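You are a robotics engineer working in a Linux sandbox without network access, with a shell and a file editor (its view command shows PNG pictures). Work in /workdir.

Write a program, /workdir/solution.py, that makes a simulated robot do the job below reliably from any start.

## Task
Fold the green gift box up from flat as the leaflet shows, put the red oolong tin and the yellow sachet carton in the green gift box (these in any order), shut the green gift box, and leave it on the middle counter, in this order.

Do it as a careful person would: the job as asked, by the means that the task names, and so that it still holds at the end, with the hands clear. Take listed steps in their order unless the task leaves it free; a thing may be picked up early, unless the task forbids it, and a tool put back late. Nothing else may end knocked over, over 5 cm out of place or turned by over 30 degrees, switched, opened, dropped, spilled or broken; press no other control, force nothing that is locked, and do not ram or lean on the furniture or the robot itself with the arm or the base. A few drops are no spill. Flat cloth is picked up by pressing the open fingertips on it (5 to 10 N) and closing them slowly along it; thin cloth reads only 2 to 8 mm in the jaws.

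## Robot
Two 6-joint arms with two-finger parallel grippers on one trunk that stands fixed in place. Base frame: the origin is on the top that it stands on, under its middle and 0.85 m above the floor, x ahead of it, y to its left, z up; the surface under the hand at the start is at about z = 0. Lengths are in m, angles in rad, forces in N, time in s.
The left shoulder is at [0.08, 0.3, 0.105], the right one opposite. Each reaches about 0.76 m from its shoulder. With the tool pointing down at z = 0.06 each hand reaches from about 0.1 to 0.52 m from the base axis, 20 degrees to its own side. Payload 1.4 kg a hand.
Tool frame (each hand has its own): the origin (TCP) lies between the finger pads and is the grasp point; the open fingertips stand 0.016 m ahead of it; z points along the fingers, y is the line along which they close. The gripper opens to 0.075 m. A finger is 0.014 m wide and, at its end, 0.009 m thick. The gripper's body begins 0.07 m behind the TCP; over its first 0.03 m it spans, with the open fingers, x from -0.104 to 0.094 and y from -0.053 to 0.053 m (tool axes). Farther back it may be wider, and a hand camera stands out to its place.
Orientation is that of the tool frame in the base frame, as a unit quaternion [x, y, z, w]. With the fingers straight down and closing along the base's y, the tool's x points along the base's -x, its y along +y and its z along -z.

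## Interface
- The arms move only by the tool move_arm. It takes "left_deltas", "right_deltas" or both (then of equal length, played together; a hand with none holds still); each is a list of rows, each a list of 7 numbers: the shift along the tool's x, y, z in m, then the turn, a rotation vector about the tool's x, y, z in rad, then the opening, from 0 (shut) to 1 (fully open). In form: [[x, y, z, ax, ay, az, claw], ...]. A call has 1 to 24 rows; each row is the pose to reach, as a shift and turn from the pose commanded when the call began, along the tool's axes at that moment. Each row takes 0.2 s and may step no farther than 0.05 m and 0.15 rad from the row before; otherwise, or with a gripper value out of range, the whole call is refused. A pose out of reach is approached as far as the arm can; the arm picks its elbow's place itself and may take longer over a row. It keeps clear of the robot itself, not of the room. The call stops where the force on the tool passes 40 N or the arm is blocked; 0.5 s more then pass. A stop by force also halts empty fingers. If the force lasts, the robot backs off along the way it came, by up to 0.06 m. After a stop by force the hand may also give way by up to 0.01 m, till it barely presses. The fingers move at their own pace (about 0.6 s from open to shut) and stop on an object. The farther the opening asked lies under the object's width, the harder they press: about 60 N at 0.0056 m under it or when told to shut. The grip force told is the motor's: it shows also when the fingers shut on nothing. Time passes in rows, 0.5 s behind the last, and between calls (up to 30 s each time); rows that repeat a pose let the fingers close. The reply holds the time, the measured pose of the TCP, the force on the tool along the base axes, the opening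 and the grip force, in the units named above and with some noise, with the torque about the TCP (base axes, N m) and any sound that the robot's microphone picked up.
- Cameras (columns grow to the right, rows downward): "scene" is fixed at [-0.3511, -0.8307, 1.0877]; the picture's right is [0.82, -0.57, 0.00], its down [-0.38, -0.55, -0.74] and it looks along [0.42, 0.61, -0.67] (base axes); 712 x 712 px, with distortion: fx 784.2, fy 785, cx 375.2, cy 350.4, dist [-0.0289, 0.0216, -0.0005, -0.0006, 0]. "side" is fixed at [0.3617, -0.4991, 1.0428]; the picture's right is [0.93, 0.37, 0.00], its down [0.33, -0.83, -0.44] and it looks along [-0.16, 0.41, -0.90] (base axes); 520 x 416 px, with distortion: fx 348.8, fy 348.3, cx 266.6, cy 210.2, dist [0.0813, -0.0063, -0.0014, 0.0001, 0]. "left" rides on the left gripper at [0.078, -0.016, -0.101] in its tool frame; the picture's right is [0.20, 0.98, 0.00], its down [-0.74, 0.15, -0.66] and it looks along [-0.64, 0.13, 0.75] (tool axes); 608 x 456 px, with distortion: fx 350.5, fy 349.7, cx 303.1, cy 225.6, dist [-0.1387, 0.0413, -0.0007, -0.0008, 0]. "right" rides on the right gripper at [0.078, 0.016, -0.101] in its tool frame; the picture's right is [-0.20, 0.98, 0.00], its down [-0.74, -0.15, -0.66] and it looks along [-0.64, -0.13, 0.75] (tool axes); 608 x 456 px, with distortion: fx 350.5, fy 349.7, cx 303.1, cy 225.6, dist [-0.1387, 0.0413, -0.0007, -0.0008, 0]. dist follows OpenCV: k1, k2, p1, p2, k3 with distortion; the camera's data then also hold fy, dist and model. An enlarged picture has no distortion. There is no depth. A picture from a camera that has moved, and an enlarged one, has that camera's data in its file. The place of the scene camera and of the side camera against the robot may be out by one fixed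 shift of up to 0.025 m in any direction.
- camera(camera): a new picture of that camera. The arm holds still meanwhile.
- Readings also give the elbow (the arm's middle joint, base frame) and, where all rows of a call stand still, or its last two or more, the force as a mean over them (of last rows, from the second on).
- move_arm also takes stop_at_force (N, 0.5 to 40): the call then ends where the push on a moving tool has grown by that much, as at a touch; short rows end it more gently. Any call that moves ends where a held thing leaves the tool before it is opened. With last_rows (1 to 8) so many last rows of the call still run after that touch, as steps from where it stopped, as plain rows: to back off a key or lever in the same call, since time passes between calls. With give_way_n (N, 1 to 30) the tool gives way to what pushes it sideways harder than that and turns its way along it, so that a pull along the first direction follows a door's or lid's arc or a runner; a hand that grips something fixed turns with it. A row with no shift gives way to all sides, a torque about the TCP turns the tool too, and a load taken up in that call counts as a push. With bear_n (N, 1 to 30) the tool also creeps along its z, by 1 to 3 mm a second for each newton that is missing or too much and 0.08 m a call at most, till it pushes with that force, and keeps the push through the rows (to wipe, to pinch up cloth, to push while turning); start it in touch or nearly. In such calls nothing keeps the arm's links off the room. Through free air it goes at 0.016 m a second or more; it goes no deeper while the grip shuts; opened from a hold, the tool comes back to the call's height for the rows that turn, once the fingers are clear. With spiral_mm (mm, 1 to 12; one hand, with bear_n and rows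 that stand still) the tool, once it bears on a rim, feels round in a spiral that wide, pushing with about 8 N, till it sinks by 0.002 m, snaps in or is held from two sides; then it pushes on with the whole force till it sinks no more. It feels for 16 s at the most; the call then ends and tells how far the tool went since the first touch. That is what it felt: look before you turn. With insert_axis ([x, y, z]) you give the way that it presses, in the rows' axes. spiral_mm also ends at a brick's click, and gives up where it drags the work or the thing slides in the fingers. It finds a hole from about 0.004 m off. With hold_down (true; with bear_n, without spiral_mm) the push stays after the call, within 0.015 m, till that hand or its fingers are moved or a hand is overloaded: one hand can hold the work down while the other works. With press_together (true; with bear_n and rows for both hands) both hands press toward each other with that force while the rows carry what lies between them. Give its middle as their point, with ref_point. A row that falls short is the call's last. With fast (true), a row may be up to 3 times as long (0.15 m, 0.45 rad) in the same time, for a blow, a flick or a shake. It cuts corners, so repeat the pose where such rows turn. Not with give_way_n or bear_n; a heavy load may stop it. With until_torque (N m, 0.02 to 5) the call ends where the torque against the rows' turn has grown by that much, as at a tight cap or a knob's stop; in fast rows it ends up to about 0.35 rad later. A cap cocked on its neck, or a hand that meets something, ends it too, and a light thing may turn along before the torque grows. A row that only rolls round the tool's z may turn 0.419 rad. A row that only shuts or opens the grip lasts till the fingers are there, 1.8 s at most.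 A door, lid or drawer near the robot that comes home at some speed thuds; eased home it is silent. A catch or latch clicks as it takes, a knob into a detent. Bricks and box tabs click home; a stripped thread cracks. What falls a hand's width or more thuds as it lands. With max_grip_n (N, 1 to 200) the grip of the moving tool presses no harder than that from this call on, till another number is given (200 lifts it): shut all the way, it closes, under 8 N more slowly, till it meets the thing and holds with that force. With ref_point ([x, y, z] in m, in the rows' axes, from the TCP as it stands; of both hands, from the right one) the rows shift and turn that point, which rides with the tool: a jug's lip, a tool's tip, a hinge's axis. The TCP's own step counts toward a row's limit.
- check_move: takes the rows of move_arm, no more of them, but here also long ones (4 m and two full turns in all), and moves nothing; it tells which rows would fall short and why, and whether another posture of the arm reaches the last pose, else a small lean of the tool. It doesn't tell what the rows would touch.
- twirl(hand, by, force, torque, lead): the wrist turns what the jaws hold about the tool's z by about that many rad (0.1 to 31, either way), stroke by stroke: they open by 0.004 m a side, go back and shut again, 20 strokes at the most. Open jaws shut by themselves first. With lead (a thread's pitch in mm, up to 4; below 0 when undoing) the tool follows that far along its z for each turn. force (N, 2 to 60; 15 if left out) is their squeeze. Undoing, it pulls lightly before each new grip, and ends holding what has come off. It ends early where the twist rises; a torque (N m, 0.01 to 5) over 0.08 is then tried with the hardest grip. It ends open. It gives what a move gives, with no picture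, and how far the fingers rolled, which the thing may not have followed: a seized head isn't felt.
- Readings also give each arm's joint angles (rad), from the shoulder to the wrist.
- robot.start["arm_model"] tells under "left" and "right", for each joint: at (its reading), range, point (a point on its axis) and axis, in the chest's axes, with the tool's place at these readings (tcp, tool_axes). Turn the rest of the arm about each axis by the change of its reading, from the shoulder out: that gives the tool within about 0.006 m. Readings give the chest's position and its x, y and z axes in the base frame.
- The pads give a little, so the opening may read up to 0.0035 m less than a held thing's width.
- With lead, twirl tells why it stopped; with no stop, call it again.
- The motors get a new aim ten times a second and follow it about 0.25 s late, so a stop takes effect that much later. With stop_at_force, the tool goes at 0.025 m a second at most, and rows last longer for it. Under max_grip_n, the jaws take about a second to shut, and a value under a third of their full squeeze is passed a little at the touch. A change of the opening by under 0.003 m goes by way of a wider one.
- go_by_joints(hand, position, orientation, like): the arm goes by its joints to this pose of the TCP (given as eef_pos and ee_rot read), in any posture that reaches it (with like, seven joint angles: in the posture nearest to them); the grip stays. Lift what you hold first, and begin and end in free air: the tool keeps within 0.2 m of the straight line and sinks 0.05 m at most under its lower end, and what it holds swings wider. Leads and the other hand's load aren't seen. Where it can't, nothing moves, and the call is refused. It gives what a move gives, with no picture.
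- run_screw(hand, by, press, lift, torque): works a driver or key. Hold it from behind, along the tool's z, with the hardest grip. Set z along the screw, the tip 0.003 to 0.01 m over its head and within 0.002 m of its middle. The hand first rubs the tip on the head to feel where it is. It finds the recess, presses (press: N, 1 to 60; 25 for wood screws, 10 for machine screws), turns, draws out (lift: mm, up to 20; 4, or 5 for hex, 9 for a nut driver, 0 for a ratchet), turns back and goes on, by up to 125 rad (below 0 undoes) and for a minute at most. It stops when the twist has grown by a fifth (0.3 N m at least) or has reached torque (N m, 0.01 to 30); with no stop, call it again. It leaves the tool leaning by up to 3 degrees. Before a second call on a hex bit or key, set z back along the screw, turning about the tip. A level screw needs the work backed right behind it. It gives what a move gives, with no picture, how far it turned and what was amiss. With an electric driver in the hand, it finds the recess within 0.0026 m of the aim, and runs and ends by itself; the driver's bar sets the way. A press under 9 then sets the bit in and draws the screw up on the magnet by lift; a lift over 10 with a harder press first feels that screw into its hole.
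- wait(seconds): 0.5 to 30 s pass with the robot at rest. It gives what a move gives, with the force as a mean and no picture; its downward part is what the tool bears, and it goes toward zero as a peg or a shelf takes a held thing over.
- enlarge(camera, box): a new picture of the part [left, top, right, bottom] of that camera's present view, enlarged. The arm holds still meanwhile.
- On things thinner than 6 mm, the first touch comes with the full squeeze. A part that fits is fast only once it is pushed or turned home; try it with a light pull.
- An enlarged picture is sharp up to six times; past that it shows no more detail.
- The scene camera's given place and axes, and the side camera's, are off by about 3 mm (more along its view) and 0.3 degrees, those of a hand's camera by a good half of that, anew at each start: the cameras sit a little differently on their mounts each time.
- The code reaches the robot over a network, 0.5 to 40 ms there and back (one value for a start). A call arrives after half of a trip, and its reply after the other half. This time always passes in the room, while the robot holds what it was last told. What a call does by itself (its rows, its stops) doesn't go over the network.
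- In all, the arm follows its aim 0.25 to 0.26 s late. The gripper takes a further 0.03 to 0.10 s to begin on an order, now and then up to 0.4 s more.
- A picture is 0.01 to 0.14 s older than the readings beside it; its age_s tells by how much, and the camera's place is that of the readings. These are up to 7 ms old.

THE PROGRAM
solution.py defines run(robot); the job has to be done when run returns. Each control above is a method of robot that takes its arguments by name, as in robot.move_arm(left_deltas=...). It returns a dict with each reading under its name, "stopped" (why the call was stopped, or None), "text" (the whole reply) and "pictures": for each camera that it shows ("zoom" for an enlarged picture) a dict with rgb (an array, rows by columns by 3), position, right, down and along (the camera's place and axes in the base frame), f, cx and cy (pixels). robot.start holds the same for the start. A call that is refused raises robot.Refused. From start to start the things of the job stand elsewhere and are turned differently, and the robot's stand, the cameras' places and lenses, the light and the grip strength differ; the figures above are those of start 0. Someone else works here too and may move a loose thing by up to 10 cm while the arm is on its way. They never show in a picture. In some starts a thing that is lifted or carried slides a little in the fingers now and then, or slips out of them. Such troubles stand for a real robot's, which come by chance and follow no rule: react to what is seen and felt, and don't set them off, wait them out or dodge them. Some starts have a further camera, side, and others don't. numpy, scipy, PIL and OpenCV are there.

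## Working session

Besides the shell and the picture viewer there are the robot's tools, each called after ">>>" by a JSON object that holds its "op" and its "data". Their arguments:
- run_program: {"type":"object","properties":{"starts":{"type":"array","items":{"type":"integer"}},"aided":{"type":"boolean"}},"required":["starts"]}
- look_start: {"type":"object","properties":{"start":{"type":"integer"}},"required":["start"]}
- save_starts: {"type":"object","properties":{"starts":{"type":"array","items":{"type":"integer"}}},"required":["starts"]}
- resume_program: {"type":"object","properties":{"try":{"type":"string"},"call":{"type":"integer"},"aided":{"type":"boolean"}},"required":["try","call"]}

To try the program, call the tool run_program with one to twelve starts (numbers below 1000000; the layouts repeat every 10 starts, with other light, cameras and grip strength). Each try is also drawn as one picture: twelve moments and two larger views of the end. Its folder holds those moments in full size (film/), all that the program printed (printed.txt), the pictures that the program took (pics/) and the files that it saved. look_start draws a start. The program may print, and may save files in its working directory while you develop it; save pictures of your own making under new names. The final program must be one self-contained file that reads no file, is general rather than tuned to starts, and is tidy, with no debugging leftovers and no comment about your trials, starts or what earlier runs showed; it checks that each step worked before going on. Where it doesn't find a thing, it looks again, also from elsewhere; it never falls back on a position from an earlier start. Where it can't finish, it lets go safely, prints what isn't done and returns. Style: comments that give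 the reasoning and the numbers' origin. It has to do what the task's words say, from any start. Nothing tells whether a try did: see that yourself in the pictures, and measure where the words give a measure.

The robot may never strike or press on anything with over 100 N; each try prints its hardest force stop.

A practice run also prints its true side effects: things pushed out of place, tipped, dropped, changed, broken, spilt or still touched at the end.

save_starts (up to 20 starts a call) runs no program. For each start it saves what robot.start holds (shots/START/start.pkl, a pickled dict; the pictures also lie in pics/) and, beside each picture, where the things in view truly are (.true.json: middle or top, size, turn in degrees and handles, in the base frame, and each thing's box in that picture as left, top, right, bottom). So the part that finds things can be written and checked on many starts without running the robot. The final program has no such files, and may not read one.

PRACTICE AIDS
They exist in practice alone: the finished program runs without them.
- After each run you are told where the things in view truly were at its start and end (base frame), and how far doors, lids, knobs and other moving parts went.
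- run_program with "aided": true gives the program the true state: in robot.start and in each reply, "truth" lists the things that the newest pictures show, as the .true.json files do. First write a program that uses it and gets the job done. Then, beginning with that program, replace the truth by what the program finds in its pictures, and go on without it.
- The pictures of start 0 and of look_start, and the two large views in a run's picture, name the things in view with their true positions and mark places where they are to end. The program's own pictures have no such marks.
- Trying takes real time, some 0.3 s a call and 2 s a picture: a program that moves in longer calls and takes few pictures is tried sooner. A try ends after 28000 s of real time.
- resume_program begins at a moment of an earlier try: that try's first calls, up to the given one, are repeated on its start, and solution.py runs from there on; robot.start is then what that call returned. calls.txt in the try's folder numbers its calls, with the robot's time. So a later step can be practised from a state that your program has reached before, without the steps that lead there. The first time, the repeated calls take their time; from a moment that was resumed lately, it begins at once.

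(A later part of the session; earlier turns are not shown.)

```bash
cd /workdir; cat src/e_bench.py; cat dev/wrap.py
```

```text
# ---------------------------------------------------------------------------------- looking and holding

HAND_AT = {1: 'left', -1: 'right'}
SHUT_TIP = grid((-7, 7), (-8, 8), [16])    # corners of the shut fingertips, as the task gives them


def against(angles, panel, point, R, opening=0, anchor=TIP):
    """The pose (box frame) that has the fingers just touch a panel's outer face, near a point of the blank."""
    T = fold(angles)[panel]
    tool = at(apply(T, [*point, 0]), R, anchor)
    u, v, z = apply(inv(T) @ tool, fingers(opening)).T
    beside, radii = lookup(OUTSIDE[NAMES.index(panel)], u, v), RADII[:IN_FINGERS]
    depth = z + np.sqrt(np.maximum(radii ** 2 - beside ** 2, 0))
    return pose(-T[:3, 2] * np.max(depth[beside < radii], initial=0)) @ tool


def inward(angles, panel):
    """The way (box frame) in which a push folds this panel."""
    return fold(angles)[panel][:3, 2]


def standing(point, R):
    """Shut fingertips with their lowest corner on the level of that point."""
    return up(R[2] @ TIP - np.min(SHUT_TIP @ R[2])) @ at(point, R)


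class Bench(Motion):
    """What all steps share: finding things, choosing where to look from, and holding the box."""

    def __init__(self, robot):
        super().__init__(robot)
        self.holder = None    # the hand that holds the box, and where
        self.packed = []

    def box(self):
        return flat(*self.world.state[[0, 1, 5]])

    def before_leaflet(self, distance, most):
        """An x that keeps this distance from the leaflet's foot."""
        return min(most, self.world.leaflet[0] - distance) if self.world.leaflet else most

    def follow(self, hand, *ways, box=None, **options):
        """Like move, with poses and forces in the box's frame."""
        B = self.box() if box is None else box
        self.move(hand, *[(None if T is None else B @ T, opening, None if force is None else B[:3, :3] @ force)
                          for T, opening, force in map(as_way, ways)], **options)

    def park(self, *hands):
        """Out of the way; stretched out, an arm also hides less from the fixed cameras."""
        for hand in hands:
            options = [at([x, 340 * SIGN[hand], 95], aimed(0, 0, 180)) for x in (370, 300, 230)]
            T = max(options, key=lambda T: min(self.room(hand, self.posture(hand, T)[0], OPEN)[0], 35))
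            if np.any(np.greater(gap(self.tool(hand), T), (25, 10))):
                self.travel(hand, T)

    # Looking.

    def viewpoints(self, hand, target, room=18):
        """Poses with room to spare whose camera has the target in the half of its picture above the fingers."""
        options = []
        for azimuth, elevation, distance in grid(range(0, 360, 30), (32, 46, 60), (230, 290)):
            R = aimed(azimuth + 180, 64 - elevation, azimuth)    # the target lies 26 degrees off the fingers' line
            eye = target + distance * turn(np.cross(heading(azimuth), Z), elevation) @ heading(azimuth)
            T = at(eye, R, self.mounts[hand][:3, 3])
            q, margin = self.posture(hand, T)
            if margin > .16:
                options.append((T, q))
        if not options:
            return []
        spare = self.room(hand, [q for _, q in options], self.arms[hand].opening)
        return [option for option, left in zip(options, spare) if left > room]

    def sight(self, hand, T, points, poses, others):
        """The rays from this hand's camera, were the tool at T, to the points; zero for those it can't see."""
        wide = self.wide[hand]
        wide.pose = T @ self.mounts[hand]
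        rays = points - wide.pose[:3, 3]
        far = norm(rays, axis=1)
        rays, pixels = rays / far[:, None], wide.pixels(points)
        seen = (pixels > 25).all(1) & (pixels < wide.size - 25).all(1) & (cast(poses, wide.pose[:3, 3], rays)[0] > far - 6)
        centres = np.r_[apply(T, np.r_[fingers(self.width(hand)), PALM[:20, :3]]), others] - wide.pose[:3, 3]
        radii, along = np.r_[RADII[:IN_FINGERS + 20], RADII] + 4, rays @ centres.T
        seen &= ~np.any((np.sum(centres ** 2, 1) - along ** 2 < radii ** 2) & (along > 0) & (along < far[:, None]), 1)
        return rays * seen[:, None]

    def face(self, hand, target, points, worth, used=(), room=18):
        """Takes the hand's camera to where the rays to these points are worth most, and not near a posture used
        before. It stays where it is if that is nearly as good."""
        poses, others = fold(self.world.angles, self.world.box), self.body(OTHER[hand])[0]
        here = self.tool(hand), self.posture(hand, self.tool(hand))[0]
        options = [here] + self.viewpoints(hand, target, room)
        merit = np.array([worth(self.sight(hand, T, points, poses, others)) for T, _ in options]) + 1e-6
        merit = merit / merit.max() - [.15 * (i > 0) + .1 * norm(q - here[1]) for i, (_, q) in enumerate(options)]
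        merit += [min([1.3] + [norm(q - old) for old in used]) for _, q in options]
        for best in np.argsort(-merit)[:3]:
            if best == 0 or self.way_is_free(hand, options[best][0]):
                break
        return self.posture(hand, self.tool(hand))[0]

    def way_is_free(self, hand, T):
        try:
            self.travel(hand, T)
        except Blocked:
            return False
        return True

    def look(self, hands=(), ranges=(), earlier=()):
        """Fits the box to enlarged pictures of the fixed cameras and to those of these hands."""
        corners = outlines(fold(self.world.angles, self.world.box)).reshape(-1, 3)
        close = [*earlier, *[self.view(hand) for hand in hands]]
        known = self.world.state.copy(), self.world.covariance.copy()
        views = [self.view(source, corners) for source in self.fixed]
        self.world.update(views + close, dict(ranges), efforts=2)
        if self.world.agreement < POOR_FIT:    # it may have been moved out of the enlarged part
            self.world.state, self.world.covariance = known
            self.world.update([self.view(source, corners, 130) for source in self.fixed] + close, dict(ranges))
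        return close

    def inspect(self, hand, outcomes):
        """Measures creases after a step. outcomes gives the least, the likely and the largest angle of each."""
        self.world.expect(angles={name: likely for name, (_, likely, _) in outcomes.items()})
        ranges = {name: (low, high) for name, (low, _, high) in outcomes.items()}
        wanted = list(outcomes)[:2]    # the others merely may have changed on the way
        views, used, panels = [], [], RIM_PANEL[::3]
        for _ in range(3):
            frames = stacked(fold(self.world.angles, self.world.box))[panels]
            points, groups = carry(frames, RIM_POINT[::3]), [panels == NAMES.index(name) for name in wanted]

            def worth(rays):    # a panel's turn shows best in rays along it
                shows = np.sum(np.cross(rays, frames[:, :3, 2]) ** 2, 1)
                return sum(np.sqrt(shows[group].sum()) for group in groups) + .25 * np.sqrt(rays.any(1).sum())

            used.append(self.face(hand, points[np.any(groups, 0)].mean(0), points, worth, used))
            views = self.look([hand], ranges, views)
            if self.world.agreement > POOR_FIT and all(self.world.spread(name) < 4 for name in wanted):
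                return

    def approach(self, hand, T, standoff, opening):
        """Stands off a pose of the box's frame and makes sure that the box is where it was."""
        B = self.box()
        self.travel(hand, B @ pose(standoff) @ T, opening)
        self.look([hand])
        if np.any(np.greater(gap(B, self.box()), (15, 7))):
            raise Trouble('the box is not where it was')
        self.follow(hand, pose(standoff) @ T)

    def get_bearings(self):
        """Finds the blank, and calibrates each arm with its camera's pictures of it from varied postures."""
        world, views = self.world, list(self.wide.values())
        world.find_blank([self.wide[source] for source in self.fixed])
        world.find_leaflet(views)
        for hand in HANDS:    # straight back from where the leaflet and the wall are
            T = self.tool(hand)
            self.move(hand, pose([min(0, 250 - T[0, 3]), 0, 0]) @ T, step=35)
        if world.agreement < GOOD_FIT:
            world.find_blank([self.view(source) for source in self.fixed])
        if world.agreement < POOR_FIT:
            raise Trouble('the flat green box is not to be seen')
        for hand in HANDS:
            used, good = [], 0
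            for u, v in [(200, 0), (150, 100), (0, -150), (150, -100), (0, 150), (-60, 0)] * 2:
                points = apply(world.box, RIM_POINT[::3])
                # Until an arm is calibrated it may be 25 mm off, and the blank's place as much again.
                q = self.face(hand, apply(world.box, [u, v, 0]), points,
                              lambda rays: min(rays.any(1).sum(), 60), used, room=50 if good < 2 else 28)
                if any(norm(q - old) < .2 for old in used):
                    continue
                used.append(q)
                views.append(self.view(hand))
                if world.calibrate(views[-1]):
                    good += 1
                elif len(used) % 2 == 0:
                    self.look(ranges={})
                if good == 6:
                    break
            if good < 3:
                raise Trouble(f'the {hand} arm could not be calibrated')
            self.park(hand)
        self.look()
        wide = [self.view(source) for source in self.fixed]
        world.find_leaflet(views + wide)
        for name in ITEMS:
            self.note_item(name, world.find_item(wide, name))

    def note_item(self, name, T):
        self.world.items.pop(name, None)
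        if T is not None:
            self.world.items[name] = T

    def locate(self, name, hand=None):
        """Looks for an item where it was, then over the whole counter, and then with the hands' cameras too."""
        close, T = [self.view(hand)] if hand else [], self.world.items.get(name)
        if T is not None:
            T = self.world.find_item(close + [self.view(source, T[None, :3, 3], 170) for source in self.fixed], name)
        if T is None:
            T = self.world.find_item(close + [self.view(source) for source in self.fixed], name)
        for x, y in grid((260, 130), (-200, 200, -400, 400)):
            if T is None:
                searcher, spots = HAND_AT[np.sign(y)], grid((-60, 0, 60), (-60, 0, 60), [10]) + [x, y, 0]
                self.face(searcher, np.array([x, y, 0]), spots, lambda rays: rays.any(1).sum())
                T = self.world.find_item([self.view(source) for source in (searcher, *self.fixed)], name)
        self.note_item(name, T)
        if T is None:
            raise Trouble(f'the {name} is not to be seen')
        return T

    # Holding. The card is too light to stay put while a crease is bent.

    def holds(self, hand, where):
        return self.holder == (hand, where)

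    def pin(self, hand, point, R, force):
        """Presses the shut fingertips on a panel that lies flat."""
        if self.holds(hand, point):
            return
        self.release()
        T = standing([*point, CARD], R)
        self.approach(hand, T, 14 * Z, 0)
        self.holder = hand, point
        T = self.box() @ T
        self.move(hand, way(up(self.feel({hand: T})[hand]) @ T, force=-force * Z))

    def pinch(self, hand, T, where, standoff=35, opening=28):
        """Slides the open jaws over a panel and shuts them. T is in the box's frame."""
        self.release()
        self.approach(hand, T, -standoff * T[:3, 2], opening)
        self.follow(hand, T, step=10)
        self.shut_on_card(hand, T, where)

    def shut_on_card(self, hand, T, where, **options):
        self.holder = hand, where
        self.follow(hand, way(T, 0), rest=4, **options)
        if not .7 < self.width(hand) < 7:    # the pads give, so 3 mm of card read less
            raise Trouble(f'the jaws missed the {where}')

    def hold_front(self, hand, to, force=9):
        """Pinches the front wall from one side, sets it upright, slides the box to a place and presses it down."""
        side = SIGN[hand]
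        along = 34 if 'outer' + LETTER[side] in self.world.locked else 48    # clear of a finished side wall

        def grip(angle):
            return about(HINGE['front'][0], HINGE['front'][1] * (angle - 90)) @ at(
                [-HALF_DEPTH, side * along, 39], aimed(270, 38, 90, side))

        if not self.holds(hand, 'front wall'):
            self.pinch(hand, grip(self.world.angles['front']), 'front wall')
        elif gap(self.box(), to)[0] < 25:
            return
        self.follow(hand, way(grip(89), force=-2 * Z), way(force=-force * Z), box=to, step=12, twist=2.3, rest=1)
        self.world.expect(to, {'front': 89})
        self.look()

    def release(self):
        if self.holder:
            (hand, where), self.holder = self.holder, None
            self.withdraw(hand, *((28, 45) if isinstance(where, str) else (0, 22)))

    def withdraw(self, hand, opening, distance):
        """Ends any push, opens the jaws and draws the fingers back along their length, as far as the arm can."""
        T = self.tool(hand)
        while distance > 5 and self.posture(hand, T @ up(-distance))[1] < .03:
            distance -= 5
        self.move(hand, way(T, force=NIL), way(opening=opening), *[way()] * (2 * (opening > 0)), T @ up(-distance), step=12)


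# ======================================================================= DEV WRAPPER (not in the final program)
import glob as _glob, json as _json, pickle as _pickle, time as _time, traceback as _tb, os as _os, sys as _sys
np.set_printoptions(precision=1, suppress=True, linewidth=220)
TRUE = {'front wall': 'front', 'back wall': 'back', 'lid': 'lid', 'tuck flap': 'tuck'}
for _s, _k in (('left', 'L'), ('right', 'R')):
    TRUE.update({_s + ' ' + a: b + _k for a, b in (('front ear', 'front ear'), ('back ear', 'back ear'), ('lid wing', 'wing'), ('outer wall', 'outer'), ('wall top', 'top'), ('inner wall', 'inner'))})
CHEAT = False; STOP_AT = None; MAX_TROUBLES = 4; MAX_TIME = 1900; PROBE = False
class Halt(Exception): pass
def short(n): return n.replace('front ear', 'fe').replace('back ear', 'be').replace('outer', 'o').replace('inner', 'i').replace('wing', 'w').replace('top', 't').replace('front', 'F').replace('back', 'B')
class Spy:
    def __init__(s, robot):
        s.r = robot; s.start = robot.start; s.Refused = robot.Refused; s.n = 0; s.truth = {}; s.fresh = {}; s.t = robot.start.get('time_s', 0)
        s.f = open('log.txt', 'w'); s.take(robot.start)
    def log(s, *a): print('%4d %6.1f' % (s.n, s.t), *a, file=s.f, flush=True)
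    def take(s, r):
        for t in r.get('truth') or []: s.truth[t['name']] = t; s.fresh[t['name']] = s.n
        s.t = r.get('time_s', s.t)
    def __getattr__(s, tool):
        def f(**k):
            who = '<'.join(x.name for x in _tb.extract_stack(limit=12)[::-1] if x.name not in ('f', 'call', 'send', 'move_together', 'move', 'follow', '<listcomp>', 'work', 'run', 'step', '<module>', 'wrapped', '_run_code', '_run_module_as_main', 'main'))[:60]
            s.n += 1
            try: r = getattr(s.r, tool)(**k)
            except s.Refused as e: s.log(tool, who, 'REFUSED', e); raise
            s.take(r)
            if tool in ('camera', 'enlarge'):
                for p in r['pictures'].values(): p['call'] = s.n
                return r
            hs = [h for h in HANDS if h + '_deltas' in k] or ([k['hand']] if 'hand' in k else [])
            extra = [l for l in r['text'].split('\n') if not re.match(r'(left_|right_|time_s|chest|done|truth)', l) and l.strip() and 'joints allow' not in l]
            if 'would meet' in r['text']:
                P = [balls(h, inverse(h, pose(np.array(r[h + '_eef_pos']) * 1e3, Rotation.from_quat(r[h + '_ee_rot']).as_matrix()))[0], r[h + '_gripper_width'] * 1e3)[0] for h in HANDS]
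                D = norm(P[0][:, None] - P[1][None], axis=2) - RADII[:, None] - RADII; a, b = np.unravel_index(D.argmin(), D.shape)
                s.log('MEET', a - IN_HAND, b - IN_HAND, '%.0f' % D.min(), r['left_joint angles'], r['right_joint angles'])
            s.log(tool[:4], who, *['%s%d F%s w%.1f g%.0f' % (h[0], len(k.get(h + '_deltas', ())), np.round(r[h + '_wrist_force']).astype(int), r[h + '_gripper_width'] * 1e3, r[h + '_finger_force']) for h in hs], ' | '.join(extra)[:230])
            return r
        return f
    def state(s):
        b = s.truth.get('green gift box')
        return (None if b is None else np.array([b['centre'][0] * 1e3, b['centre'][1] * 1e3, wrap(b['yaw'] + 90), b['tilt']])), {v: s.truth['green gift box ' + k]['now'] for k, v in TRUE.items() if 'green gift box ' + k in s.truth}
_view_init = View.__init__
def _init(self, picture, source, tint, robot_balls, mount=None):
    _view_init(self, picture, source, tint, robot_balls, mount)
    self.raw = dict(picture={k: v for k, v in picture.items() if k != 'rgb'}, jpg=cv2.imencode('.png', picture['rgb'][..., ::-1], [cv2.IMWRITE_PNG_COMPRESSION, 1])[1], source=source, tint=tint, robot_balls=robot_balls, mount=mount)
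View.__init__ = _init
SPY = None
def _record(name):
    inner = getattr(World, name)
    def wrapped(self, views, *a, **k):
        before = _pickle.dumps(self.__dict__); c0 = _time.process_time()
        out = inner(self, views, *a, **k); cpu = _time.process_time() - c0
        vs = views if isinstance(views, list) else [views]; tb, ta = SPY.state()
        with open('lk_%d_%s.pkl' % (SPY.n, name[-4:]), 'ab') as f: _pickle.dump(dict(n=SPY.n, name=name, before=before, after=self.__dict__, views=[v.raw for v in vs], a=a, k=k, truth=dict(SPY.truth), fresh=dict(SPY.fresh), out=out), f)
        if name in ('update', 'find_blank', 'calibrate'):
            e = self.angles; txt = '%s[%s] fit %.2f n%d box %s' % (name[:6].upper(), ''.join(v.source[:2] for v in vs), self.agreement, self.found, self.state[[0, 1, 5]])
            if tb is not None: txt += ' err %s' % (self.state[[0, 1, 5]] - tb[:3]) + (' TILT%d' % tb[3] if tb[3] else '')
            txt += ' ' + ' '.join('%s %.0f%s' % (short(n), e[n], '' if abs(e[n] - ta.get(n, e[n])) < 3 else '(%.0f%s)' % (ta[n], '!' * int(abs(e[n] - ta[n]) > 8))) for n in CREASES if abs(e[n]) > 3 or abs(ta.get(n, 0)) > 3)
            SPY.log(txt, 'cpu%.1f' % cpu)
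            if CHEAT and name == 'update' and tb is not None:
                self.expect(flat(*tb[:3]), ta); self.covariance[:22], self.covariance[:, :22] = 0, 0; self.covariance[:22, :22] = np.eye(22); self.agreement = 1
        elif name == 'find_item':
            t = SPY.truth.get({'tin': 'red oolong tin', 'carton': 'yellow sachet carton'}[a[0]])
            SPY.log('ITEM', a[0], ''.join(v.source[:2] for v in vs), None if out is None else (out[:3, 3], round(bearing(out[:3, 0]) % 180)), t and ('true', np.array(t['centre']) * 1e3, t['yaw'] % 180, t['tilt']))
        else: SPY.log('LEAFLET', self.leaflet, [(t['centre'][0] * 1e3 - 96.5, t['centre'][1] * 1e3) for n, t in SPY.truth.items() if 'leaflet' in n])
        return out
    setattr(World, name, wrapped)
for _n in ('update', 'find_blank', 'calibrate', 'find_item', 'find_leaflet'): _record(_n)
class DevJob(Job):
    troubles = 0; hist = ()
    def checkpoint(s):
        s.wait(.5); r = s.reply
        d = {k: v for k, v in s.__dict__.items() if k not in ('robot', 'reply', 'wide', 'world', 'arms')}
        _pickle.dump(dict(job=d, world=s.world.__dict__, arms={h: a.__dict__ for h, a in s.arms.items()}, wide={k: v.raw for k, v in s.wide.items()}, n=SPY.n, truth=SPY.truth), open('ck_%d.pkl' % SPY.n, 'wb'))
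        with open('ck.txt', 'a') as f: print(SPY.n, r['time_s'], *r['left_eef_pos'], *r['right_eef_pos'], file=f)
    def next_step(s):
        step = Job.next_step(s)
        label = step and ' '.join([step[0].__name__, *map(str, step[1:])])
        s.checkpoint()
        SPY.log('======', label, 'cpu %.0f' % _time.process_time()); s.hist += ('%s@%d' % (label and short(label).replace(' ', ''), SPY.n),)
        if SPY.t > MAX_TIME or STOP_AT and label and re.match(STOP_AT, label): raise Halt(label)
        return step
    def recover(s):
        SPY.log('TROUBLE', _sys.exc_info()[1], '>'.join('%s:%d' % (x.name, x.lineno) for x in _tb.extract_tb(_sys.exc_info()[2])[1:]))
        s.troubles += 1; s.hist += ('!',)
        if s.troubles > MAX_TROUBLES: raise Halt('too many troubles')
        Job.recover(s)
def unraw(raw):
    return View({**raw['picture'], 'rgb': np.ascontiguousarray(cv2.imdecode(raw['jpg'], 1)[..., ::-1])}, raw['source'], raw['tint'], raw['robot_balls'], raw['mount'])
def restore(spy):
    r = spy.start; key = np.r_[r['time_s'] / 300, r['left_eef_pos'], r['right_eef_pos']]; best = []
    for f in _glob.glob('/workdir/runs/*/ck.txt'):
        for row in np.loadtxt(f, ndmin=2): best.append((round(norm(np.r_[row[1] / 300, row[2:]] - key), 4), f, int(row[0])))
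    miss, f, n = min(best); print('resumed', f[14:-7], n, 'miss', miss)
    c = _pickle.load(open(f[:-4] + '_%d.pkl' % n, 'rb')); j = DevJob.__new__(DevJob); j.__dict__.update(c['job']); j.robot, j.reply = spy, r
    j.world = World(); j.world.__dict__.update(c['world']); j.arms = {h: Arm(None, None) for h in HANDS}
    for h in HANDS: j.arms[h].__dict__.update(c['arms'][h])
    j.wide = {k: unraw(v) for k, v in c['wide'].items()}; spy.n = c['n']; spy.truth = {**c['truth'], **spy.truth}; j.troubles = 0; j.hist = ()
    for k, v in Bench_defaults().items(): j.__dict__.setdefault(k, v)
    return j
def Bench_defaults(): return {}
def first(job): pass
def run(robot):
    global SPY
    SPY = Spy(robot); job = None
    try:
        if robot.start['time_s'] > 0: job = restore(SPY); first(job)
        else: job = DevJob(SPY); job.get_bearings()
        job.work()
    except Trouble as e:
        print('Giving up:', e); SPY.log('GIVEUP', e, '>'.join('%s:%d' % (x.name, x.lineno) for x in _tb.extract_tb(e.__traceback__))); job.let_go()
    except Halt as e: print('halt', e)
    except Exception as e: print('CRASH', repr(e), [(f.name, f.lineno) for f in _tb.extract_tb(e.__traceback__)][-5:]); SPY.log(_tb.format_exc())
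    SPY.log('END', job and job.missing()); print(len(job.hist), 'steps; last', *job.hist[-3:], 'missing', len(job.missing()), 'cpu %.0f' % _time.process_time())
```

```bash
cd /workdir; sed -n 1,330p src/f_job.py
```

```text
# ---------------------------------------------------------------------------------- the steps
# Folded card springs back: a crease held at some angle for five seconds comes to rest at about
# 0.66 x (angle - 12). So each is folded well past the angle that it is to keep. Of several creases
# in a row, the first to break takes all the folding; so the holder is set right beside the one meant.

SETTLE = 5


def rest_angle(folded):
    return .66 * (folded - 12)


class Job(Bench):
    """The steps of the leaflet, and the choice of the next one."""

    # Making room.

    def tuck_is_free(self):
        """Whether a finger fits between the blank's far end and the leaflet, where both hands reach."""
        ends = apply(self.box(), [[TUCK_END, 45, 0], [TUCK_END, -45, 0]])
        return (ends[:, 0].max() < self.before_leaflet(28, 400) and abs(ends[:, 1].mean() - 100) < 35
                and abs(wrap(self.world.state[5])) < 20)

    def pull_back(self):
        """Two fingertips in the corners between lid and wings push the blank back and steer it."""
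        self.release()

        def corner(hand, tilts, clear=0):    # the wrists need the hands turned outward
            side, tilt = SIGN[hand], tilts[HANDS.index(hand)]
            return at([204.5 + clear, side * (WING_FOOT + .5 + clear), 0], aimed(-20, tilt, 160, side), [7, -8 * side, 16])

        def ease(tilts):    # leaning back keeps off the leaflet, but nears the arm's own foot
            return min(self.ease(hand, B @ corner(hand, tilts), 0, B @ corner(OTHER[hand], tilts))
                       for hand in HANDS for B in (stages[0], stages[-1]))

        stages = self.way_back()
        tilts = max(grid((20, 12, 28, 5), (24, 16, 32)), key=ease)
        beside = {hand: corner(hand, tilts, 6) for hand in HANDS}
        self.travel('left', self.box() @ up(18) @ beside['left'], 0)
        self.approach('right', beside['right'], 18 * Z, 0)
        stages = self.way_back()
        levels = {hand: up(z) for hand, z in self.feel({hand: stages[0] @ beside[hand] for hand in HANDS}).items()}
        self.move_together({hand: [way(levels[hand] @ stages[0] @ beside[hand], force=-2 * Z),
                                   *[levels[hand] @ B @ corner(hand, tilts) for B in stages]] for hand in HANDS},
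                           twist=1.7, rest=2)
        self.move_together({hand: [way(stages[-1] @ up(3) @ beside[hand], force=NIL), stages[-1] @ up(50) @ beside[hand]]
                            for hand in HANDS}, step=12)
        self.world.expect(stages[-1])
        self.look(HANDS)
        self.park('right')

    def way_back(self):
        """Poses of the blank on its way from where it lies to where its tuck is free."""
        # Pushed sideways at its far end, the blank turns about a point 63 mm behind the floor's middle
        # (its centre of friction at u = 55, less 135^2 / 155 for its radius of gyration).
        B = self.box()
        pivot, length, goal = apply(B, [-63, 0, 0]), TUCK_END + 63, self.before_leaflet(42, 380)
        for back in range(0, 200, 4):
            end = pivot - back * B[:3, 0]
            yaw = np.clip(np.degrees(np.arcsin(np.clip((100 - end[1]) / length, -1, 1))), -15, 15)
            if end[0] + length * np.cos(np.radians(yaw)) + 45 * abs(np.sin(np.radians(yaw))) < goal:
                break
        return [B] + [mix(pose(pivot - .8 * back * B[:3, 0], B[:3, :3]), flat(*end[:2], yaw), share) @ pose([63, 0, 0])
                      for share in np.linspace(0, 1, 5)]

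    # Raising a flat panel. No finger fits under it, so the back of the shut jaws presses on its
    # end and takes it up by friction. From the counter that holds to 45 degrees, which leaves the
    # panel ajar; a second pass then sets the fingers lower than the edge and can go all the way.

    def lift_edge(self, hand, crease, along, orientation, angle, holder, force):
        point, axis, out = HINGE[crease]
        panel, length = {'tuck': ('tuck', TUCK_END - LID_END), 'front': ('front', HEIGHT)}.get(
            crease, ('inner' + crease[-1], INNER_END - OUTER_END))
        start = max(self.world.angles[crease], 0)

        def edge(bent):
            return apply(fold({crease: bent})[panel], point + along * axis + length * out - CARD / 2 * Z)

        below = np.clip(edge(start)[2] - 2, 0, 13) if start > 6 else 0
        start, level = (start if below else 0), 0

        def touch(bent, off=0, above=0):
            R = orientation(bent)
            lower = below * (Z if bent < 90 else fold({crease: bent})[panel][:3, :3] @ out)
            return at(edge(bent) - lower + off * out + (level + above) * Z, R, [0, -8 * np.sign(R[:, 1] @ out), 16])

        def push(bent):
            return -out * np.interp(bent, [45, 90, 150], [force, 3, 1.5]) + Z * np.interp(bent, [90, 150], [0, -3])

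        holder(self.box() @ touch(start, 8, 30))
        self.approach(hand, touch(start, 8), (18 + below) * Z, 0)
        if below < 4:
            level = self.feel({hand: self.box() @ touch(start, 6, .4)})[hand] + .4
        self.follow(hand, way(touch(start, 6), force=NIL), touch(start), way(force=push(0)), step=3)
        self.follow(hand, touch(start, 0, 2), step=1)
        rising = np.linspace(start + 2, angle, 12)[1:]
        self.follow(hand, *[way(touch(bent), force=push(bent)) for bent in rising], step=4 if angle < 60 else 6)
        self.wait(SETTLE if angle > 100 else 3)
        rest = .9 * rest_angle(angle)
        self.follow(hand, way(touch(angle - 10), force=push(angle) / 3),
                    *[way(touch(bent, 2), force=NIL) for bent in np.linspace(angle - 15, rest, 5)],
                    touch(rest, 10), touch(rest, 10, 30))
        return max(start - 5, -3), rest_angle(angle) - 2, rest_angle(angle) + 14

    def held_by(self, hand, point, R, force):
        """A holder for lift_edge. The other hand goes near its work first, while it still has a way there."""
        def holder(waiting):
            if not self.holds(hand, point):
                self.release()
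                self.travel(OTHER[hand], waiting, 0)
                self.pin(hand, point, R, force)
        return holder

    def lift_tuck(self):
        """The tuck becomes the handle for all that hangs on the back wall."""
        ajar = self.world.angles['tuck'] > 12
        outcome = self.lift_edge('left', 'tuck', 0, lambda bent: aimed(180, -3, 90), 90 if ajar else 46,
                                 self.held_by('right', (160, -35), aimed(20, 35, 290), 25), 5.5 if ajar else 7)
        self.inspect('left', {'tuck': outcome})

    def pinch_tuck(self):
        """Gives the grip's pose in the tuck's frame. A tuck that leans out is set upright by the shutting jaws."""
        self.release()
        self.park('right')
        angles = self.world.angles
        upright = max(angles['tuck'], 90 - angles['back'] - angles['lid'])
        grip = inv(fold({'tuck': 90})['tuck']) @ at(HINGE['tuck'][0] + [0, 3, 14], aimed(0, 0, 90))
        T = fold({**angles, 'tuck': upright})['tuck'] @ grip
        wide = pose([28 * np.sin(np.radians(upright - angles['tuck'])) + 2, 0, 0]) @ T
        self.approach('left', wide, 45 * Z, 68)
        self.follow('left', wide, step=12)
        self.shut_on_card('left', T, 'tuck', step=3)
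        self.world.expect(angles={'tuck': upright})
        return T

    def front_place(self):
        """Turned like this, the blank's front lies clear of the post and the raised lid clear of the leaflet."""
        return flat(self.before_leaflet(175, 213), 40, -28)

    def slide(self, hand, T, to):
        self.follow(hand, T, box=to, step=12, twist=2.3, rest=1)
        self.world.expect(to)

    def raise_lid(self):
        """Bends the back crease by the tuck, which makes the blank short enough to be slid out from under the post."""
        T = self.pinch_tuck()
        start = self.world.angles['back']
        self.slide('left', T, flat(self.before_leaflet(270, 125), 90, 0))
        self.holder = None    # the left hand keeps its pinch while the right one pins a side flap
        self.pin('right', (25, -170), aimed(90, 20, 180), 25)
        back, tuck = HINGE['back'][0], HINGE['tuck'][0]
        grip = about(back, start * Y) @ inv(self.box()) @ self.arms['left'].meant

        def raised(angle, pull):
            # The tuck is let out and the hand leant over, or the wrist would run out of travel;
            # a pull of 2 mm keeps lid and back wall in line.
            return (about(back, -angle * Y) @ pose([pull * min(1, angle / 20), 0, 0])
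                    @ about(tuck, np.interp(angle, [0, 30, 100], [0, 20, 65]) * Y)
                    @ about(tuck + 15 * Z, -np.interp(angle, [30, 70], [0, 15]) * X) @ grip)

        self.follow('left', *[raised(angle, 2) for angle in np.linspace(start, 85, 13)[1:]], step=10)
        self.wait(SETTLE)
        self.follow('left', *[raised(angle, 0) for angle in np.linspace(85, 48, 5)[1:]], step=10)
        self.world.expect(angles={'back': 45, 'tuck': 58})
        self.release()
        self.holder = 'left', 'tuck'
        self.park('right')
        self.slide('left', raised(48, 0), self.front_place())
        self.release()
        self.inspect('left', {'back': (-3, 38, 60), 'tuck': (20, 48, 80), 'lid': (-12, 0, 45)})

    def slide_by_tuck(self):
        self.slide('left', self.pinch_tuck(), self.front_place())
        self.release()
        self.inspect('left', {'tuck': (20, 50, 80)})

    # Leaflet, picture 2: front and back walls.

    def lift_front(self):
        def orientation(bent):    # leaning aside keeps the wrist off the raised lid
            return turn(X, -np.interp(bent, [45, 90, 120], [0, 25, 30])) @ aimed(0, np.interp(bent, [45, 90, 144], [-3, 0, 15]), 90)

        ajar = self.world.angles['front'] > 12
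        outcome = self.lift_edge('left', 'front', 38, orientation, 144 if ajar else 46,
                                 self.held_by('right', (8, -35), aimed(140, 28, 260), 28), 6 if ajar else 8)
        if ajar:
            self.release()
        self.inspect('left', {'front': outcome, 'front earL': (-20, -5, 10)} if ajar else {'front': outcome})

    def fold_back(self):
        """Pinched by its ear, the back wall can be folded against the counter. Past 137 degrees the ears
        bear on the floor, and a fingertip of the other hand presses it on to about 149."""
        self.release()
        self.park('left')
        start, to = self.world.angles['back'], flat(self.before_leaflet(135, 255), 50, 0)
        z, x = unit([-.669, .743, 0]), unit([-.743, -.669, 0])    # in the ear's plane, 42 degrees off its length
        grip = at([HALF_DEPTH + 38, -98, CARD / 2], np.c_[x, np.cross(z, x), z])
        self.pinch('right', fold({'back': start})['back'] @ grip, 'back ear', 45, 30)
        B = self.box()
        self.move('right', *[way(mix(B, to, min((angle - start) / 45, 1)) @ fold({'back': angle})['back'] @ grip, force=-3 * Z)
                             for angle in np.linspace(start, 137, 9)[1:]], step=10, rest=1)
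        self.world.expect(to, {'back': 133, 'lid': 0})
        self.look(ranges={'back': (100, 145), 'lid': (-25, 15)})
        angles = self.world.angles

        def press(angle):
            return against({**angles, 'back': angle}, 'back', (HALF_DEPTH + 50, 45), aimed(270, 15, 200))

        self.approach('left', press(angles['back'] - 4), [8, 0, 20], 0)
        self.follow('left', press(angles['back'] - 4), way(press(angles['back']), force=-3 * Z), step=4)
        self.release()
        self.follow('left', *[way(press(angle), force=-6 * Z) for angle in (145, 151, 156)], step=3)
        self.wait(SETTLE + 1)
        self.follow('left', way(press(140), force=NIL), press(125), pose([5, 5, 0]) @ press(110),
                    pose([15, 30, 0]) @ press(100), pose([20, 90, 15]) @ press(100), step=10)
        self.world.expect(angles={'back earL': -12, 'back earR': -12, 'lid': 0, 'back': 85})
        self.park('right')
        self.inspect('left', {'back': (40, 85, 110), 'front': (50, 82, 100), 'lid': (-20, 0, 25), 'tuck': (20, 48, 70)})

    # Pictures 3 to 5, one side after the other: the hand of that side works and the other one holds.

    def side_place(self, side):
        return flat(self.before_leaflet(135, 242), -35 * side, 0)

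    def break_top(self, side):
        """The crease over the outer wall must be broken first. Else the inner wall alone folds, and lands on the ears."""
        hand, other, k = HAND_AT[side], HAND_AT[-side], LETTER[side]
        point = (-10, 101 * side)
        if not self.holds(other, point) and np.any(np.greater(gap(self.box(), self.side_place(side)), (18, 8))):
            self.release()
            self.park(hand)
            self.hold_front(other, self.side_place(side), 2)
        outcome = self.lift_edge(hand, 'top' + k, -20 * side, lambda bent: aimed(270, -3, 180, side), 50,
                                 self.held_by(other, point, aimed(45, 36, 195, side), 22), 6)
        self.inspect(hand, {'top' + k: outcome, 'inner' + k: (-5, 1, 30), 'outer' + k: (-3, 0, 30)})

    def fold_ear(self, side, wall):
        """Pushes low on the ear: higher up, the push would tip its wall over instead."""
        hand, ear = HAND_AT[side], f'{wall} ear{LETTER[side]}'
        self.hold_front(HAND_AT[-side], self.side_place(side))
        # fold, and the hand's azimuth, tilt and camera that keep it clear of the lid and the other hand
        table = {'back': [(0, 308, 45, 220), (45, 308, 45, 218), (90, 305, 45, 218), (120, 300, 46, 222), (150, 300, 46, 225)],
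                 'front': [(0, 325, 35, 205), (45, 320, 35, 220), (90, 310, 35, 225), (120, 300, 35, 232), (150, 290, 35, 235)]}[wall]
        start, point = self.world.angles[ear], ((HALF_DEPTH + 11) * (1 if wall == 'back' else -1), side * (EAR_FOOT + 40))

        def push(angle, force=0):
            angles = {'back': 87, 'front': 88, ear: angle}
            return way(against(angles, ear, point, aimed(*blend(angle, table), side)), force=force * inward(angles, ear))

        behind = pose(3 * Z - 6 * push(start, 1.5)[2]) @ push(start)[0]
        self.approach(hand, behind, [0, 10 * side, 18], 0)
        self.follow(hand, behind, step=6)
        self.follow(hand, *[push(angle, 1.5) for angle in np.linspace(start, 136, 13)], step=10)
        self.wait(SETTLE)
        self.follow(hand, *[push(angle) for angle in np.linspace(136, 78, 6)], pose([0, 40 * side, 30]) @ push(78)[0], step=12)
        self.inspect(hand, {ear: (start - 10, 84, 120)})

    @staticmethod
    def astride_side(side, point, tilt, forward, opening):
        """Jaws that open across a side wall, with the edge of the outer pad at a point."""
        return at(point, turn(X, -side * tilt) @ aimed(0, forward, 180), [0, side * opening / 2, 16])

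    def raise_side(self, side):
        """Sets the inner wall upright with one finger, pinches it, and bends the outer wall's foot by it."""
        hand, k = HAND_AT[side], LETTER[side]
        self.hold_front(HAND_AT[-side], self.side_place(side))
        angles = self.world.angles

        def end(top):
            return apply(fold({'outer' + k: angles['outer' + k] * (90 - top) / 70, 'top' + k: top})['inner' + k], [-22, side * INNER_END, 0])

        start = angles['top' + k] + angles['inner' + k]
        below = np.clip(end(start)[2] - 2.5, 0, 13)

        def touch(top, off=0, force=0):
            point = end(top) + [0, side * off, -below]
            opening = np.clip(abs(point[1]) - 132, 18, OPEN)    # the inner finger stays over the outer wall
            return way(self.astride_side(side, point, 3, np.interp(top, [35, 88], [0, 20]), opening), opening, -side * force * Y)

        def held(outer):
            level = turn(X, -side * 8 * outer / 90)
            crease = apply(fold({'outer' + k: outer})['outer' + k], [-8, side * OUTER_END, CARD / 2])
            return at(crease + 38 * level[:, 2], level @ aimed(0, 20, 180))

        T, opening, _ = touch(start, 7)
        self.approach(hand, T, 22 * Z, opening)
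        self.follow(hand, T, step=6)
        self.follow(hand, touch(start), touch(start, force=4), step=3)
        self.follow(hand, *[touch(top, force=np.interp(top, [25, 60, 88], [4, 2.5, 1])) for top in np.linspace(start, 88, 9)[1:]], step=5)
        self.follow(hand, way(held(0), 15, NIL), way(opening=0), step=6, rest=3)
        if self.width(hand) > .7:
            self.follow(hand, *[way(held(outer), force=1.5 * inward({'outer' + k: outer}, 'outer' + k))
                                for outer in np.linspace(0, 90, 9)[1:]], step=7, rest=2)
            self.wait(SETTLE)
            self.follow(hand, *[way(held(outer), force=NIL) for outer in (80, 68, 55)])
        T = inv(self.box()) @ self.arms[hand].meant
        self.follow(hand, way(opening=8), way(up(8) @ T, 45), way(pose([0, 5 * side, 45]) @ T, 52))
        self.inspect(hand, {'outer' + k: (-3, 47, 75), 'top' + k: (-3, 24, 80), 'inner' + k: (-5, 1, 60)})

    def set_back_upright(self, side):
        """A wall that leans out lifts its ear's corner into the way of the wall that is rolled over it."""
        hand, wing, angles = HAND_AT[side], 'wing' + LETTER[side], self.world.angles
        self.hold_front(HAND_AT[-side], self.side_place(side))

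        def push(back):
            return against({**angles, 'back': back}, wing, (150, 88 * side), aimed(262, 42, 175, side))

        behind = pose([8, 0, 0]) @ push(angles['back'])
        self.approach(hand, behind, [10, 25 * side, 15], 0)
        self.follow(hand, behind, push(angles['back']), push(95), step=5, rest=3)
        self.follow(hand, push(78), pose([8, 50 * side, 30]) @ push(78))
        self.inspect(hand, {'back': (60, 88, 100)})

    def roll_side(self, side):
        """One finger sweeps the inner wall up and over the ears; then the jaws, astride the wall, squeeze it home."""
        hand, k = HAND_AT[side], LETTER[side]
        self.hold_front(HAND_AT[-side], self.side_place(side))
        chain = ['outer' + k, 'top' + k, 'inner' + k]
        start = [self.world.angles[name] for name in chain]

        def sweep(angles, tilt, forward, u, opening, force):
            angles, R = dict(zip(chain, angles)), turn(X, -side * tilt) @ aimed(0, forward, 180)
            T = against(angles, chain[2], (u, side * (TOP_END + 26)), R, opening, [0, -side * (opening / 2 + 4), 16])
            return way(T, opening, force * inward(angles, chain[2]))

        def astride(tilt, opening, depth, outer=90):
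            point = apply(fold({chain[0]: outer})[chain[0]], [-4, side * (OUTER_END - depth), 0])
            return way(self.astride_side(side, point, tilt, 33, opening), opening, NIL)

        if sum(start) < 150:
```

```bash
cd /workdir; sed -n 331,630p src/f_job.py
```

```text
            first = sweep(start, 36, 20, -5, 44, 1.5)
            self.approach(hand, pose([0, 7 * side, 0]) @ first[0], [0, 12 * side, 8], 44)
            self.follow(hand, pose([0, 7 * side, 0]) @ first[0], first,
                        *[sweep(np.maximum(angles, start), *rest) for angles, *rest in (
                            ((70, 45, 5), 36, 30, 0, 44, 1.5), ((90, 55, 8), 36, 35, 3, 44, 1.5),
                            ((90, 75, 10), 34, 36, 3, 42, 2.5), ((90, 92, 12), 30, 36, 2, 40, 3))], step=7)
        else:    # rolled over already, but not locked
            self.approach(hand, astride(20, 66, -12, start[0] - 8)[0], 10 * Z, 66)
            self.follow(hand, astride(20, 66, 14, start[0] - 8), astride(20, 50, 18), step=6)
        if self.world.locked:    # the finished side now holds the walls, and the hands would be too close
            self.release()
            self.park(HAND_AT[-side])
        self.follow(hand, astride(20, 36, 22), astride(8, 30, 30), astride(0, 22, 34), step=6, rest=1)
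        self.follow(hand, way(astride(0, 12, 34)[0], 0), step=6, rest=5)
        # The tab has scraped over the floor and pushed the wall's top up. Pressing down while the grip
        # is eased lets it drop into its slot.
        T = self.arms[hand].meant = self.tool(hand)
        self.move(hand, way(T, 0, -18 * Z), rest=1)
        self.move(hand, way(up(-1) @ T, 7), way(up(-3) @ T, 8), way(up(-5) @ T, 9), step=1, rest=2)
        T = astride(0, 9.7, 38)[0]
        self.follow(hand, way(T, 22, NIL), way(T, 60), step=35, rest=3)
        self.follow(hand, up(60) @ T, step=20)
        self.inspect(hand, {chain[0]: (25, 88, 96), chain[2]: (0, 91, 100), chain[1]: (15, 88, 100)})
        outer, top, inner = (self.world.angles[name] for name in chain)
        if outer > 82 and outer + top + inner > 250:
            self.world.locked.update({chain[0]: 89.5, chain[1]: 88, chain[2]: 91, 'front ear' + k: 89, 'back ear' + k: 89})

    # The items.

    def in_the_way(self, name):
        """Whether it lies where the blank is slid about: within 285 mm of the middle between the arms."""
        T = self.world.items.get(name)
        return T is None or np.min(abs(apply(T, grid((-.5, .5), (-.5, .5), [0]) * ITEMS[name])[:, 1])) < 285

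    def pick(self, name):
        """Grips an item across its width. Gives the hand and its tilt."""
        self.release()
        T = self.locate(name)
        hand = 'left' if T[1, 3] > 0 else 'right'
        self.park(OTHER[hand])

        def grips(T):
            return [(at([*T[:2, 3], 7], aimed(camera + 180, tilt, camera)), tilt)
                    for tilt in (12, 0, 24) for camera in bearing(T[:3, 0]) + np.array([0, 180])]

        def ease(option):
            return self.ease(hand, option[0], OPEN) - abs(option[1] - 12) / 4

        for _ in range(4):
            self.travel(hand, up(55) @ max(grips(T), key=ease)[0], OPEN)
            before, T = T, self.locate(name, hand)
            G, tilt = max(grips(T), key=lambda option: ease(option) - gap(option[0], self.tool(hand))[1])
            if norm((T - before)[:2, 3]) < 15 and gap(G, self.tool(hand))[1] < 20:
                break
        else:
            raise Trouble(f'the {name} does not keep still')
        self.move(hand, up(35) @ G, step=10, rest=1)
        self.move(hand, G, stop_at_force=22)
        self.move(hand, way(G, 0), rest=5, max_grip_n=20)
        self.check_grip(hand, name)
        self.note_item(name, None)
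        self.arms[hand].load = name
        self.move(hand, up(45) @ G, step=10)
        self.check_grip(hand, name)
        return hand, tilt

    def check_grip(self, hand, name):
        if abs(self.width(hand) - ITEMS[name][1]) > 6:
            raise Trouble(f'the {name} is not in the jaws')

    def unhand(self, hand):
        self.arms[hand].load = None
        self.move(hand, way(opening=min(self.width(hand) + 8, OPEN)), rest=4, max_grip_n=200)

    def put_down(self, hand, tilt=12):
        """Lays what the hand holds on the counter, outside the arm's foot and clear of the blank."""
        name, side = self.arms[hand].load, SIGN[hand]
        G = max((at([x, y * side, 7.5], aimed(yaw, tilt, 180 + yaw, side)) for y, x, yaw in grid((400, 440), (260, 300), (30, 0, 60))),
                key=lambda G: self.ease(hand, G, OPEN))
        self.travel(hand, up(35) @ G)
        self.move(hand, G, step=6, rest=1)
        self.unhand(hand)
        self.move(hand, way(up(60) @ G, OPEN), step=12)
        self.note_item(name, pose([*G[:2, 3], ITEMS[name][2] / 2], turn(Z, bearing(G[:3, 0]))))
        self.locate(name, hand)

    def set_aside(self, name):
        if name not in self.world.items:
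            self.locate(name)
        if self.in_the_way(name):
            hand, tilt = self.pick(name)
            self.put_down(hand, tilt)
            self.park(hand)

    def find_inside(self, name, hand):
        """The item's pose in the box's frame, or None if it isn't seen there."""
        height = CARD + sum(ITEMS[other][2] for other in self.packed)
        spots = apply(self.box(), grid((-20, 0, 20), (-40, -20, 0, 20, 40), [height + 17]))
        self.face(hand, spots.mean(0), spots, lambda rays: rays.any(1).sum())
        views = self.look([hand])
        T = self.world.find_item(views + [self.view(source, spots, 90) for source in self.fixed], name, spots.mean(0), height)
        return None if T is None else inv(self.box()) @ T

    def pack(self, name):
        """The open jaws would not fit in the box, so the item is let go 25 mm over its place, under the
        overhang of the tuck. It comes in from the front, with the hand leant back."""
        self.release()
        self.park(*HANDS)
        self.look()
        hand, tilt = self.pick(name)
        side = SIGN[hand]
        G = at([7, -4 * side, 35], turn(Y, -14) @ aimed(270, tilt, 90, side))
        over, outside = pose([-22, 0, 55]) @ G, pose([-82, 0, 65]) @ G
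        self.approach(hand, outside, NIL, None)
        self.check_grip(hand, name)
        self.follow(hand, over, G, rest=1)
        self.unhand(hand)
        self.follow(hand, over, outside, step=12)
        if self.find_inside(name, hand) is not None:
            self.packed.append(name)
        self.park(hand)

    # Pictures 6 and 7: the wings, and the lid with its tuck.

    def fold_wing(self, side):
        """From the side, the front finger sweeps the wing round while the other one passes behind the lid;
        then the jaws squeeze it flat on the lid."""
        hand, wing = HAND_AT[side], 'wing' + LETTER[side]
        if not self.holds(HAND_AT[-side], 'front wall'):
            self.release()
            self.park(hand)
        self.hold_front(HAND_AT[-side], flat(self.before_leaflet(135, 235), -20 * side, 0), 8)
        now, R = self.world.angles, aimed(270, 68, 90, side)

        def sweep(angle, back, lid, reach, force):
            angles, point = {**now, wing: angle, 'back': back, 'lid': lid}, (148, side * (WING_FOOT + reach))
            opening = np.clip(72 - apply(fold(angles)[wing], [*point, 0])[0], 0, 62) if angle > 30 else 0
            T = against(angles, wing, point, R, opening, [0, -np.sign(R[0, 1]) * (opening / 2 + 4), 16])
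            return way(T, opening, force * inward(angles, wing))

        def squeeze(ahead, opening):
            return way(at(apply(fold({'back': 87})['lid'], [150, 46 * side, CARD]) - ahead * X, R), opening, NIL)

        # The lid yields to the push until the wing's crease breaks, and to the other side afterwards.
        keys = [(12, 90, 6, 32, 3), (28, 90, 10, 34, 4.5), (50, 90, 8, 36, 3.5), (70, 90, 4, 34, 2.5),
                (90, 89, 0, 32, 2), (112, 87, -3, 31, 2), (132, 86, -5, 30, 3)]
        first = sweep(now[wing], now['back'], now['lid'], 30, 0)
        behind = pose(-6 * inward(now, wing)) @ first[0]
        self.approach(hand, behind, [5, 45 * side, 15], first[1])
        self.follow(hand, behind, step=6)
        self.follow(hand, first, *[sweep(*key) for key in keys if key[0] > now[wing] + 8], step=7)
        for opening in (22, 9):
            self.follow(hand, squeeze(opening / 2 - 3, opening), step=5, rest=3)
        self.wait(SETTLE)
        T = squeeze(24, 68)
        self.follow(hand, T, step=35, rest=2)
        self.follow(hand, T[0] @ up(-70))
        self.inspect(hand, {wing: (-10, 92, 130), 'lid': (-15, 0, 30), 'tuck': (20, 48, 80)})

    def shut_lid(self):
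        """The jaws straddle the ridge between lid and tuck. Pressing down, the front finger folds the tuck under;
        then the hand swings the lid down with the tuck held in, and at last one finger presses it home."""
        to = flat(self.before_leaflet(125, 245), -28, -20)    # turned so that the right wrist has its travel
        if np.any(np.greater(gap(self.box(), to), (15, 6))):
            if not self.holds('left', 'front wall'):
                self.release()
                self.park('right')
            self.hold_front('left', to, 2)
        self.release()
        self.park('left')
        self.look()
        now = self.world.angles

        def astride(lid, tuck, reach, lean, clear, ahead, down):
            poses = fold({'back': 90, 'lid': lid, 'tuck': tuck})
            point, R = apply(poses['tuck'], [LID_END + reach, 0, 0]), turn(Y, lean - lid) @ aimed(270, 24, 90, -1)
            across = R[:, 1] * np.sign(R[0, 1])
            opening = np.clip(apply(inv(poses['lid']), point)[2] / -(across @ poses['lid'][:3, 2]) + clear, 0, OPEN)
            return way(at(point + across * opening / 2, R), opening, [-ahead, 0, -down])

        def press(lid, force):
            R = turn(Y, -28) @ aimed(270, 20, 90, -1)
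            point = apply(fold({'back': 90, 'lid': lid})['lid'], [187, 0, 0])
            return way(at(point, R, [0, 35 * np.sign(R[0, 1]), 16]), 70, -force * Z)

        # On the way down the rear finger keeps 14 mm behind the lid, or it would land on the ridge and tip the box.
        lid = now['lid'] + now['back'] - 90
        folding = [(lid, tuck, 38, 8 + (tuck - 45) / 19 + .38 * lid, 14, 0, 2) for tuck in (85, 105, 122) if tuck > now['tuck'] + 5]
        swinging = [(5, 118, 38, 14, 0, 1, 3), (18, 116, 38, 18, 0, 2.5, 4), (33, 115, 38, 22, 0, 1.5, 4), (46, 115, 38, 26, 0, .5, 3),
                    (57, 115, 38, 30, 0, 0, 3), (68, 112, 30, 32, 0, 0, 3), (75, 106, 24, 38, 0, 0, 3)]
        T, opening, _ = astride(lid, now['tuck'], 38, 8 + .38 * lid, 14, 0, 0)
        self.approach('right', up(6) @ T, 15 * Z, opening)
        self.follow('right', up(6) @ T, *[astride(*key) for key in folding + [key for key in swinging if key[0] > lid + 3]], step=6)
        self.follow('right', press(75, 2), step=4, rest=1)
        self.follow('right', press(82, 3), press(90, 3), press(90, 9), step=4, rest=1)
        self.wait(3)
        self.follow('right', press(90, 0), up(60) @ press(90, 0)[0], step=6)
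        self.world.expect(angles={'wingL': 90, 'wingR': 90})
        self.inspect('right', {'lid': (-10, 90, 95), 'tuck': (30, 89, 120), 'wingL': (0, 90, 110), 'wingR': (0, 90, 110)})

    # The order of the work.

    def next_step(self):
        """The first thing that the box, as last seen, still needs: a method and its arguments, or None."""
        angles, locked = self.world.angles, self.world.locked
        if not locked:
            for name in ITEMS:
                if self.in_the_way(name):
                    return self.set_aside, name
            if angles['back'] < 26:
                return (self.raise_lid if angles['tuck'] > 36 else self.lift_tuck if self.tuck_is_free() else self.pull_back),
            if angles['front'] < 66:
                far = angles['back'] < 60 and np.any(np.greater(gap(self.box(), self.front_place()), (25, 12)))
                return (self.slide_by_tuck if far else self.lift_front),
            if angles['back'] < 68:
                return self.fold_back,
        for side, k in LETTER.items():
            if 'outer' + k in locked:
                continue
            if angles['outer' + k] + angles['top' + k] + angles['inner' + k] < 11:
                return self.break_top, side
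            for wall in ('back', 'front'):
                if angles[f'{wall} ear{k}'] < 68 and angles['outer' + k] < 30:
                    return self.fold_ear, side, wall
            if angles['outer' + k] < 30:
                return self.raise_side, side
            return (self.set_back_upright if angles['back'] < 84 and not locked else self.roll_side), side
        for name in ('carton', 'tin'):
            if name not in self.packed:
                return self.pack, name
        if angles['lid'] < 85:
            for side, k in LETTER.items():
                if angles['wing' + k] < 76:
                    return self.fold_wing, side
            return self.shut_lid,
        return None

    def let_go(self):
        """Ends every grip and push gently and takes the hands away, whatever else has gone wrong."""
        self.holder = None
        for hand, arm in self.arms.items():
            if arm.load and self.width(hand) < 30:
                arm.load = None
            with contextlib.suppress(Trouble):
                if arm.load:
                    self.put_down(hand)
                self.move(hand, way(self.tool(hand), force=NIL), max_grip_n=200)
                self.withdraw(hand, min(self.width(hand) + 25, OPEN) if self.width(hand) > .7 else 0, 35)
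        for hand in HANDS:
            with contextlib.suppress(Trouble):
                self.park(hand)

    def recover(self):
        """After a mishap nothing is taken for granted: the box is measured again from both sides."""
        self.let_go()
        ranges = {name: (min(angle - 45, 0), max(angle + 45, 95)) for name, angle in self.world.angles.items()}
        for hand in HANDS:
            points = carry(stacked(fold(self.world.angles, self.world.box))[RIM_PANEL[::3]], RIM_POINT[::3])
            self.face(hand, apply(self.box(), 45 * Z), points, lambda rays: rays.any(1).sum())
        self.look(HANDS, ranges)
        self.park(*HANDS)

    def missing(self):
        angles = self.world.angles
        checks = {'the box is not folded up': len(self.world.locked) == 10,
                  **{f'the {name} is not in the box': name in self.packed for name in ITEMS},
                  'the lid is not shut': angles['lid'] >= 85 and angles['back'] > 80}
        return [lack for lack, fine in checks.items() if not fine]

    def work(self):
        """Does step after step, each a few times at most."""
        tries = collections.Counter()
        while step := self.next_step():
            method, *arguments = step
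            label = ' '.join([method.__name__, *map(str, arguments)])
            tries[label] += 1
            if tries[label] > 6:
                raise Trouble(f'no way on from {label}')
            try:
                method(*arguments)
            except Trouble as trouble:
                print(f'{label}: {trouble}')
                with contextlib.suppress(Trouble):
                    self.recover()
        self.release()
        self.park(*HANDS)


def run(robot):
    job = Job(robot)
    try:
        job.get_bearings()
        job.work()
    except Trouble as trouble:
        print('Giving up:', trouble)
        job.let_go()
    print('Not done: ' + '; '.join(job.missing()) if job.missing() else 'The box is folded, packed and shut.')
```

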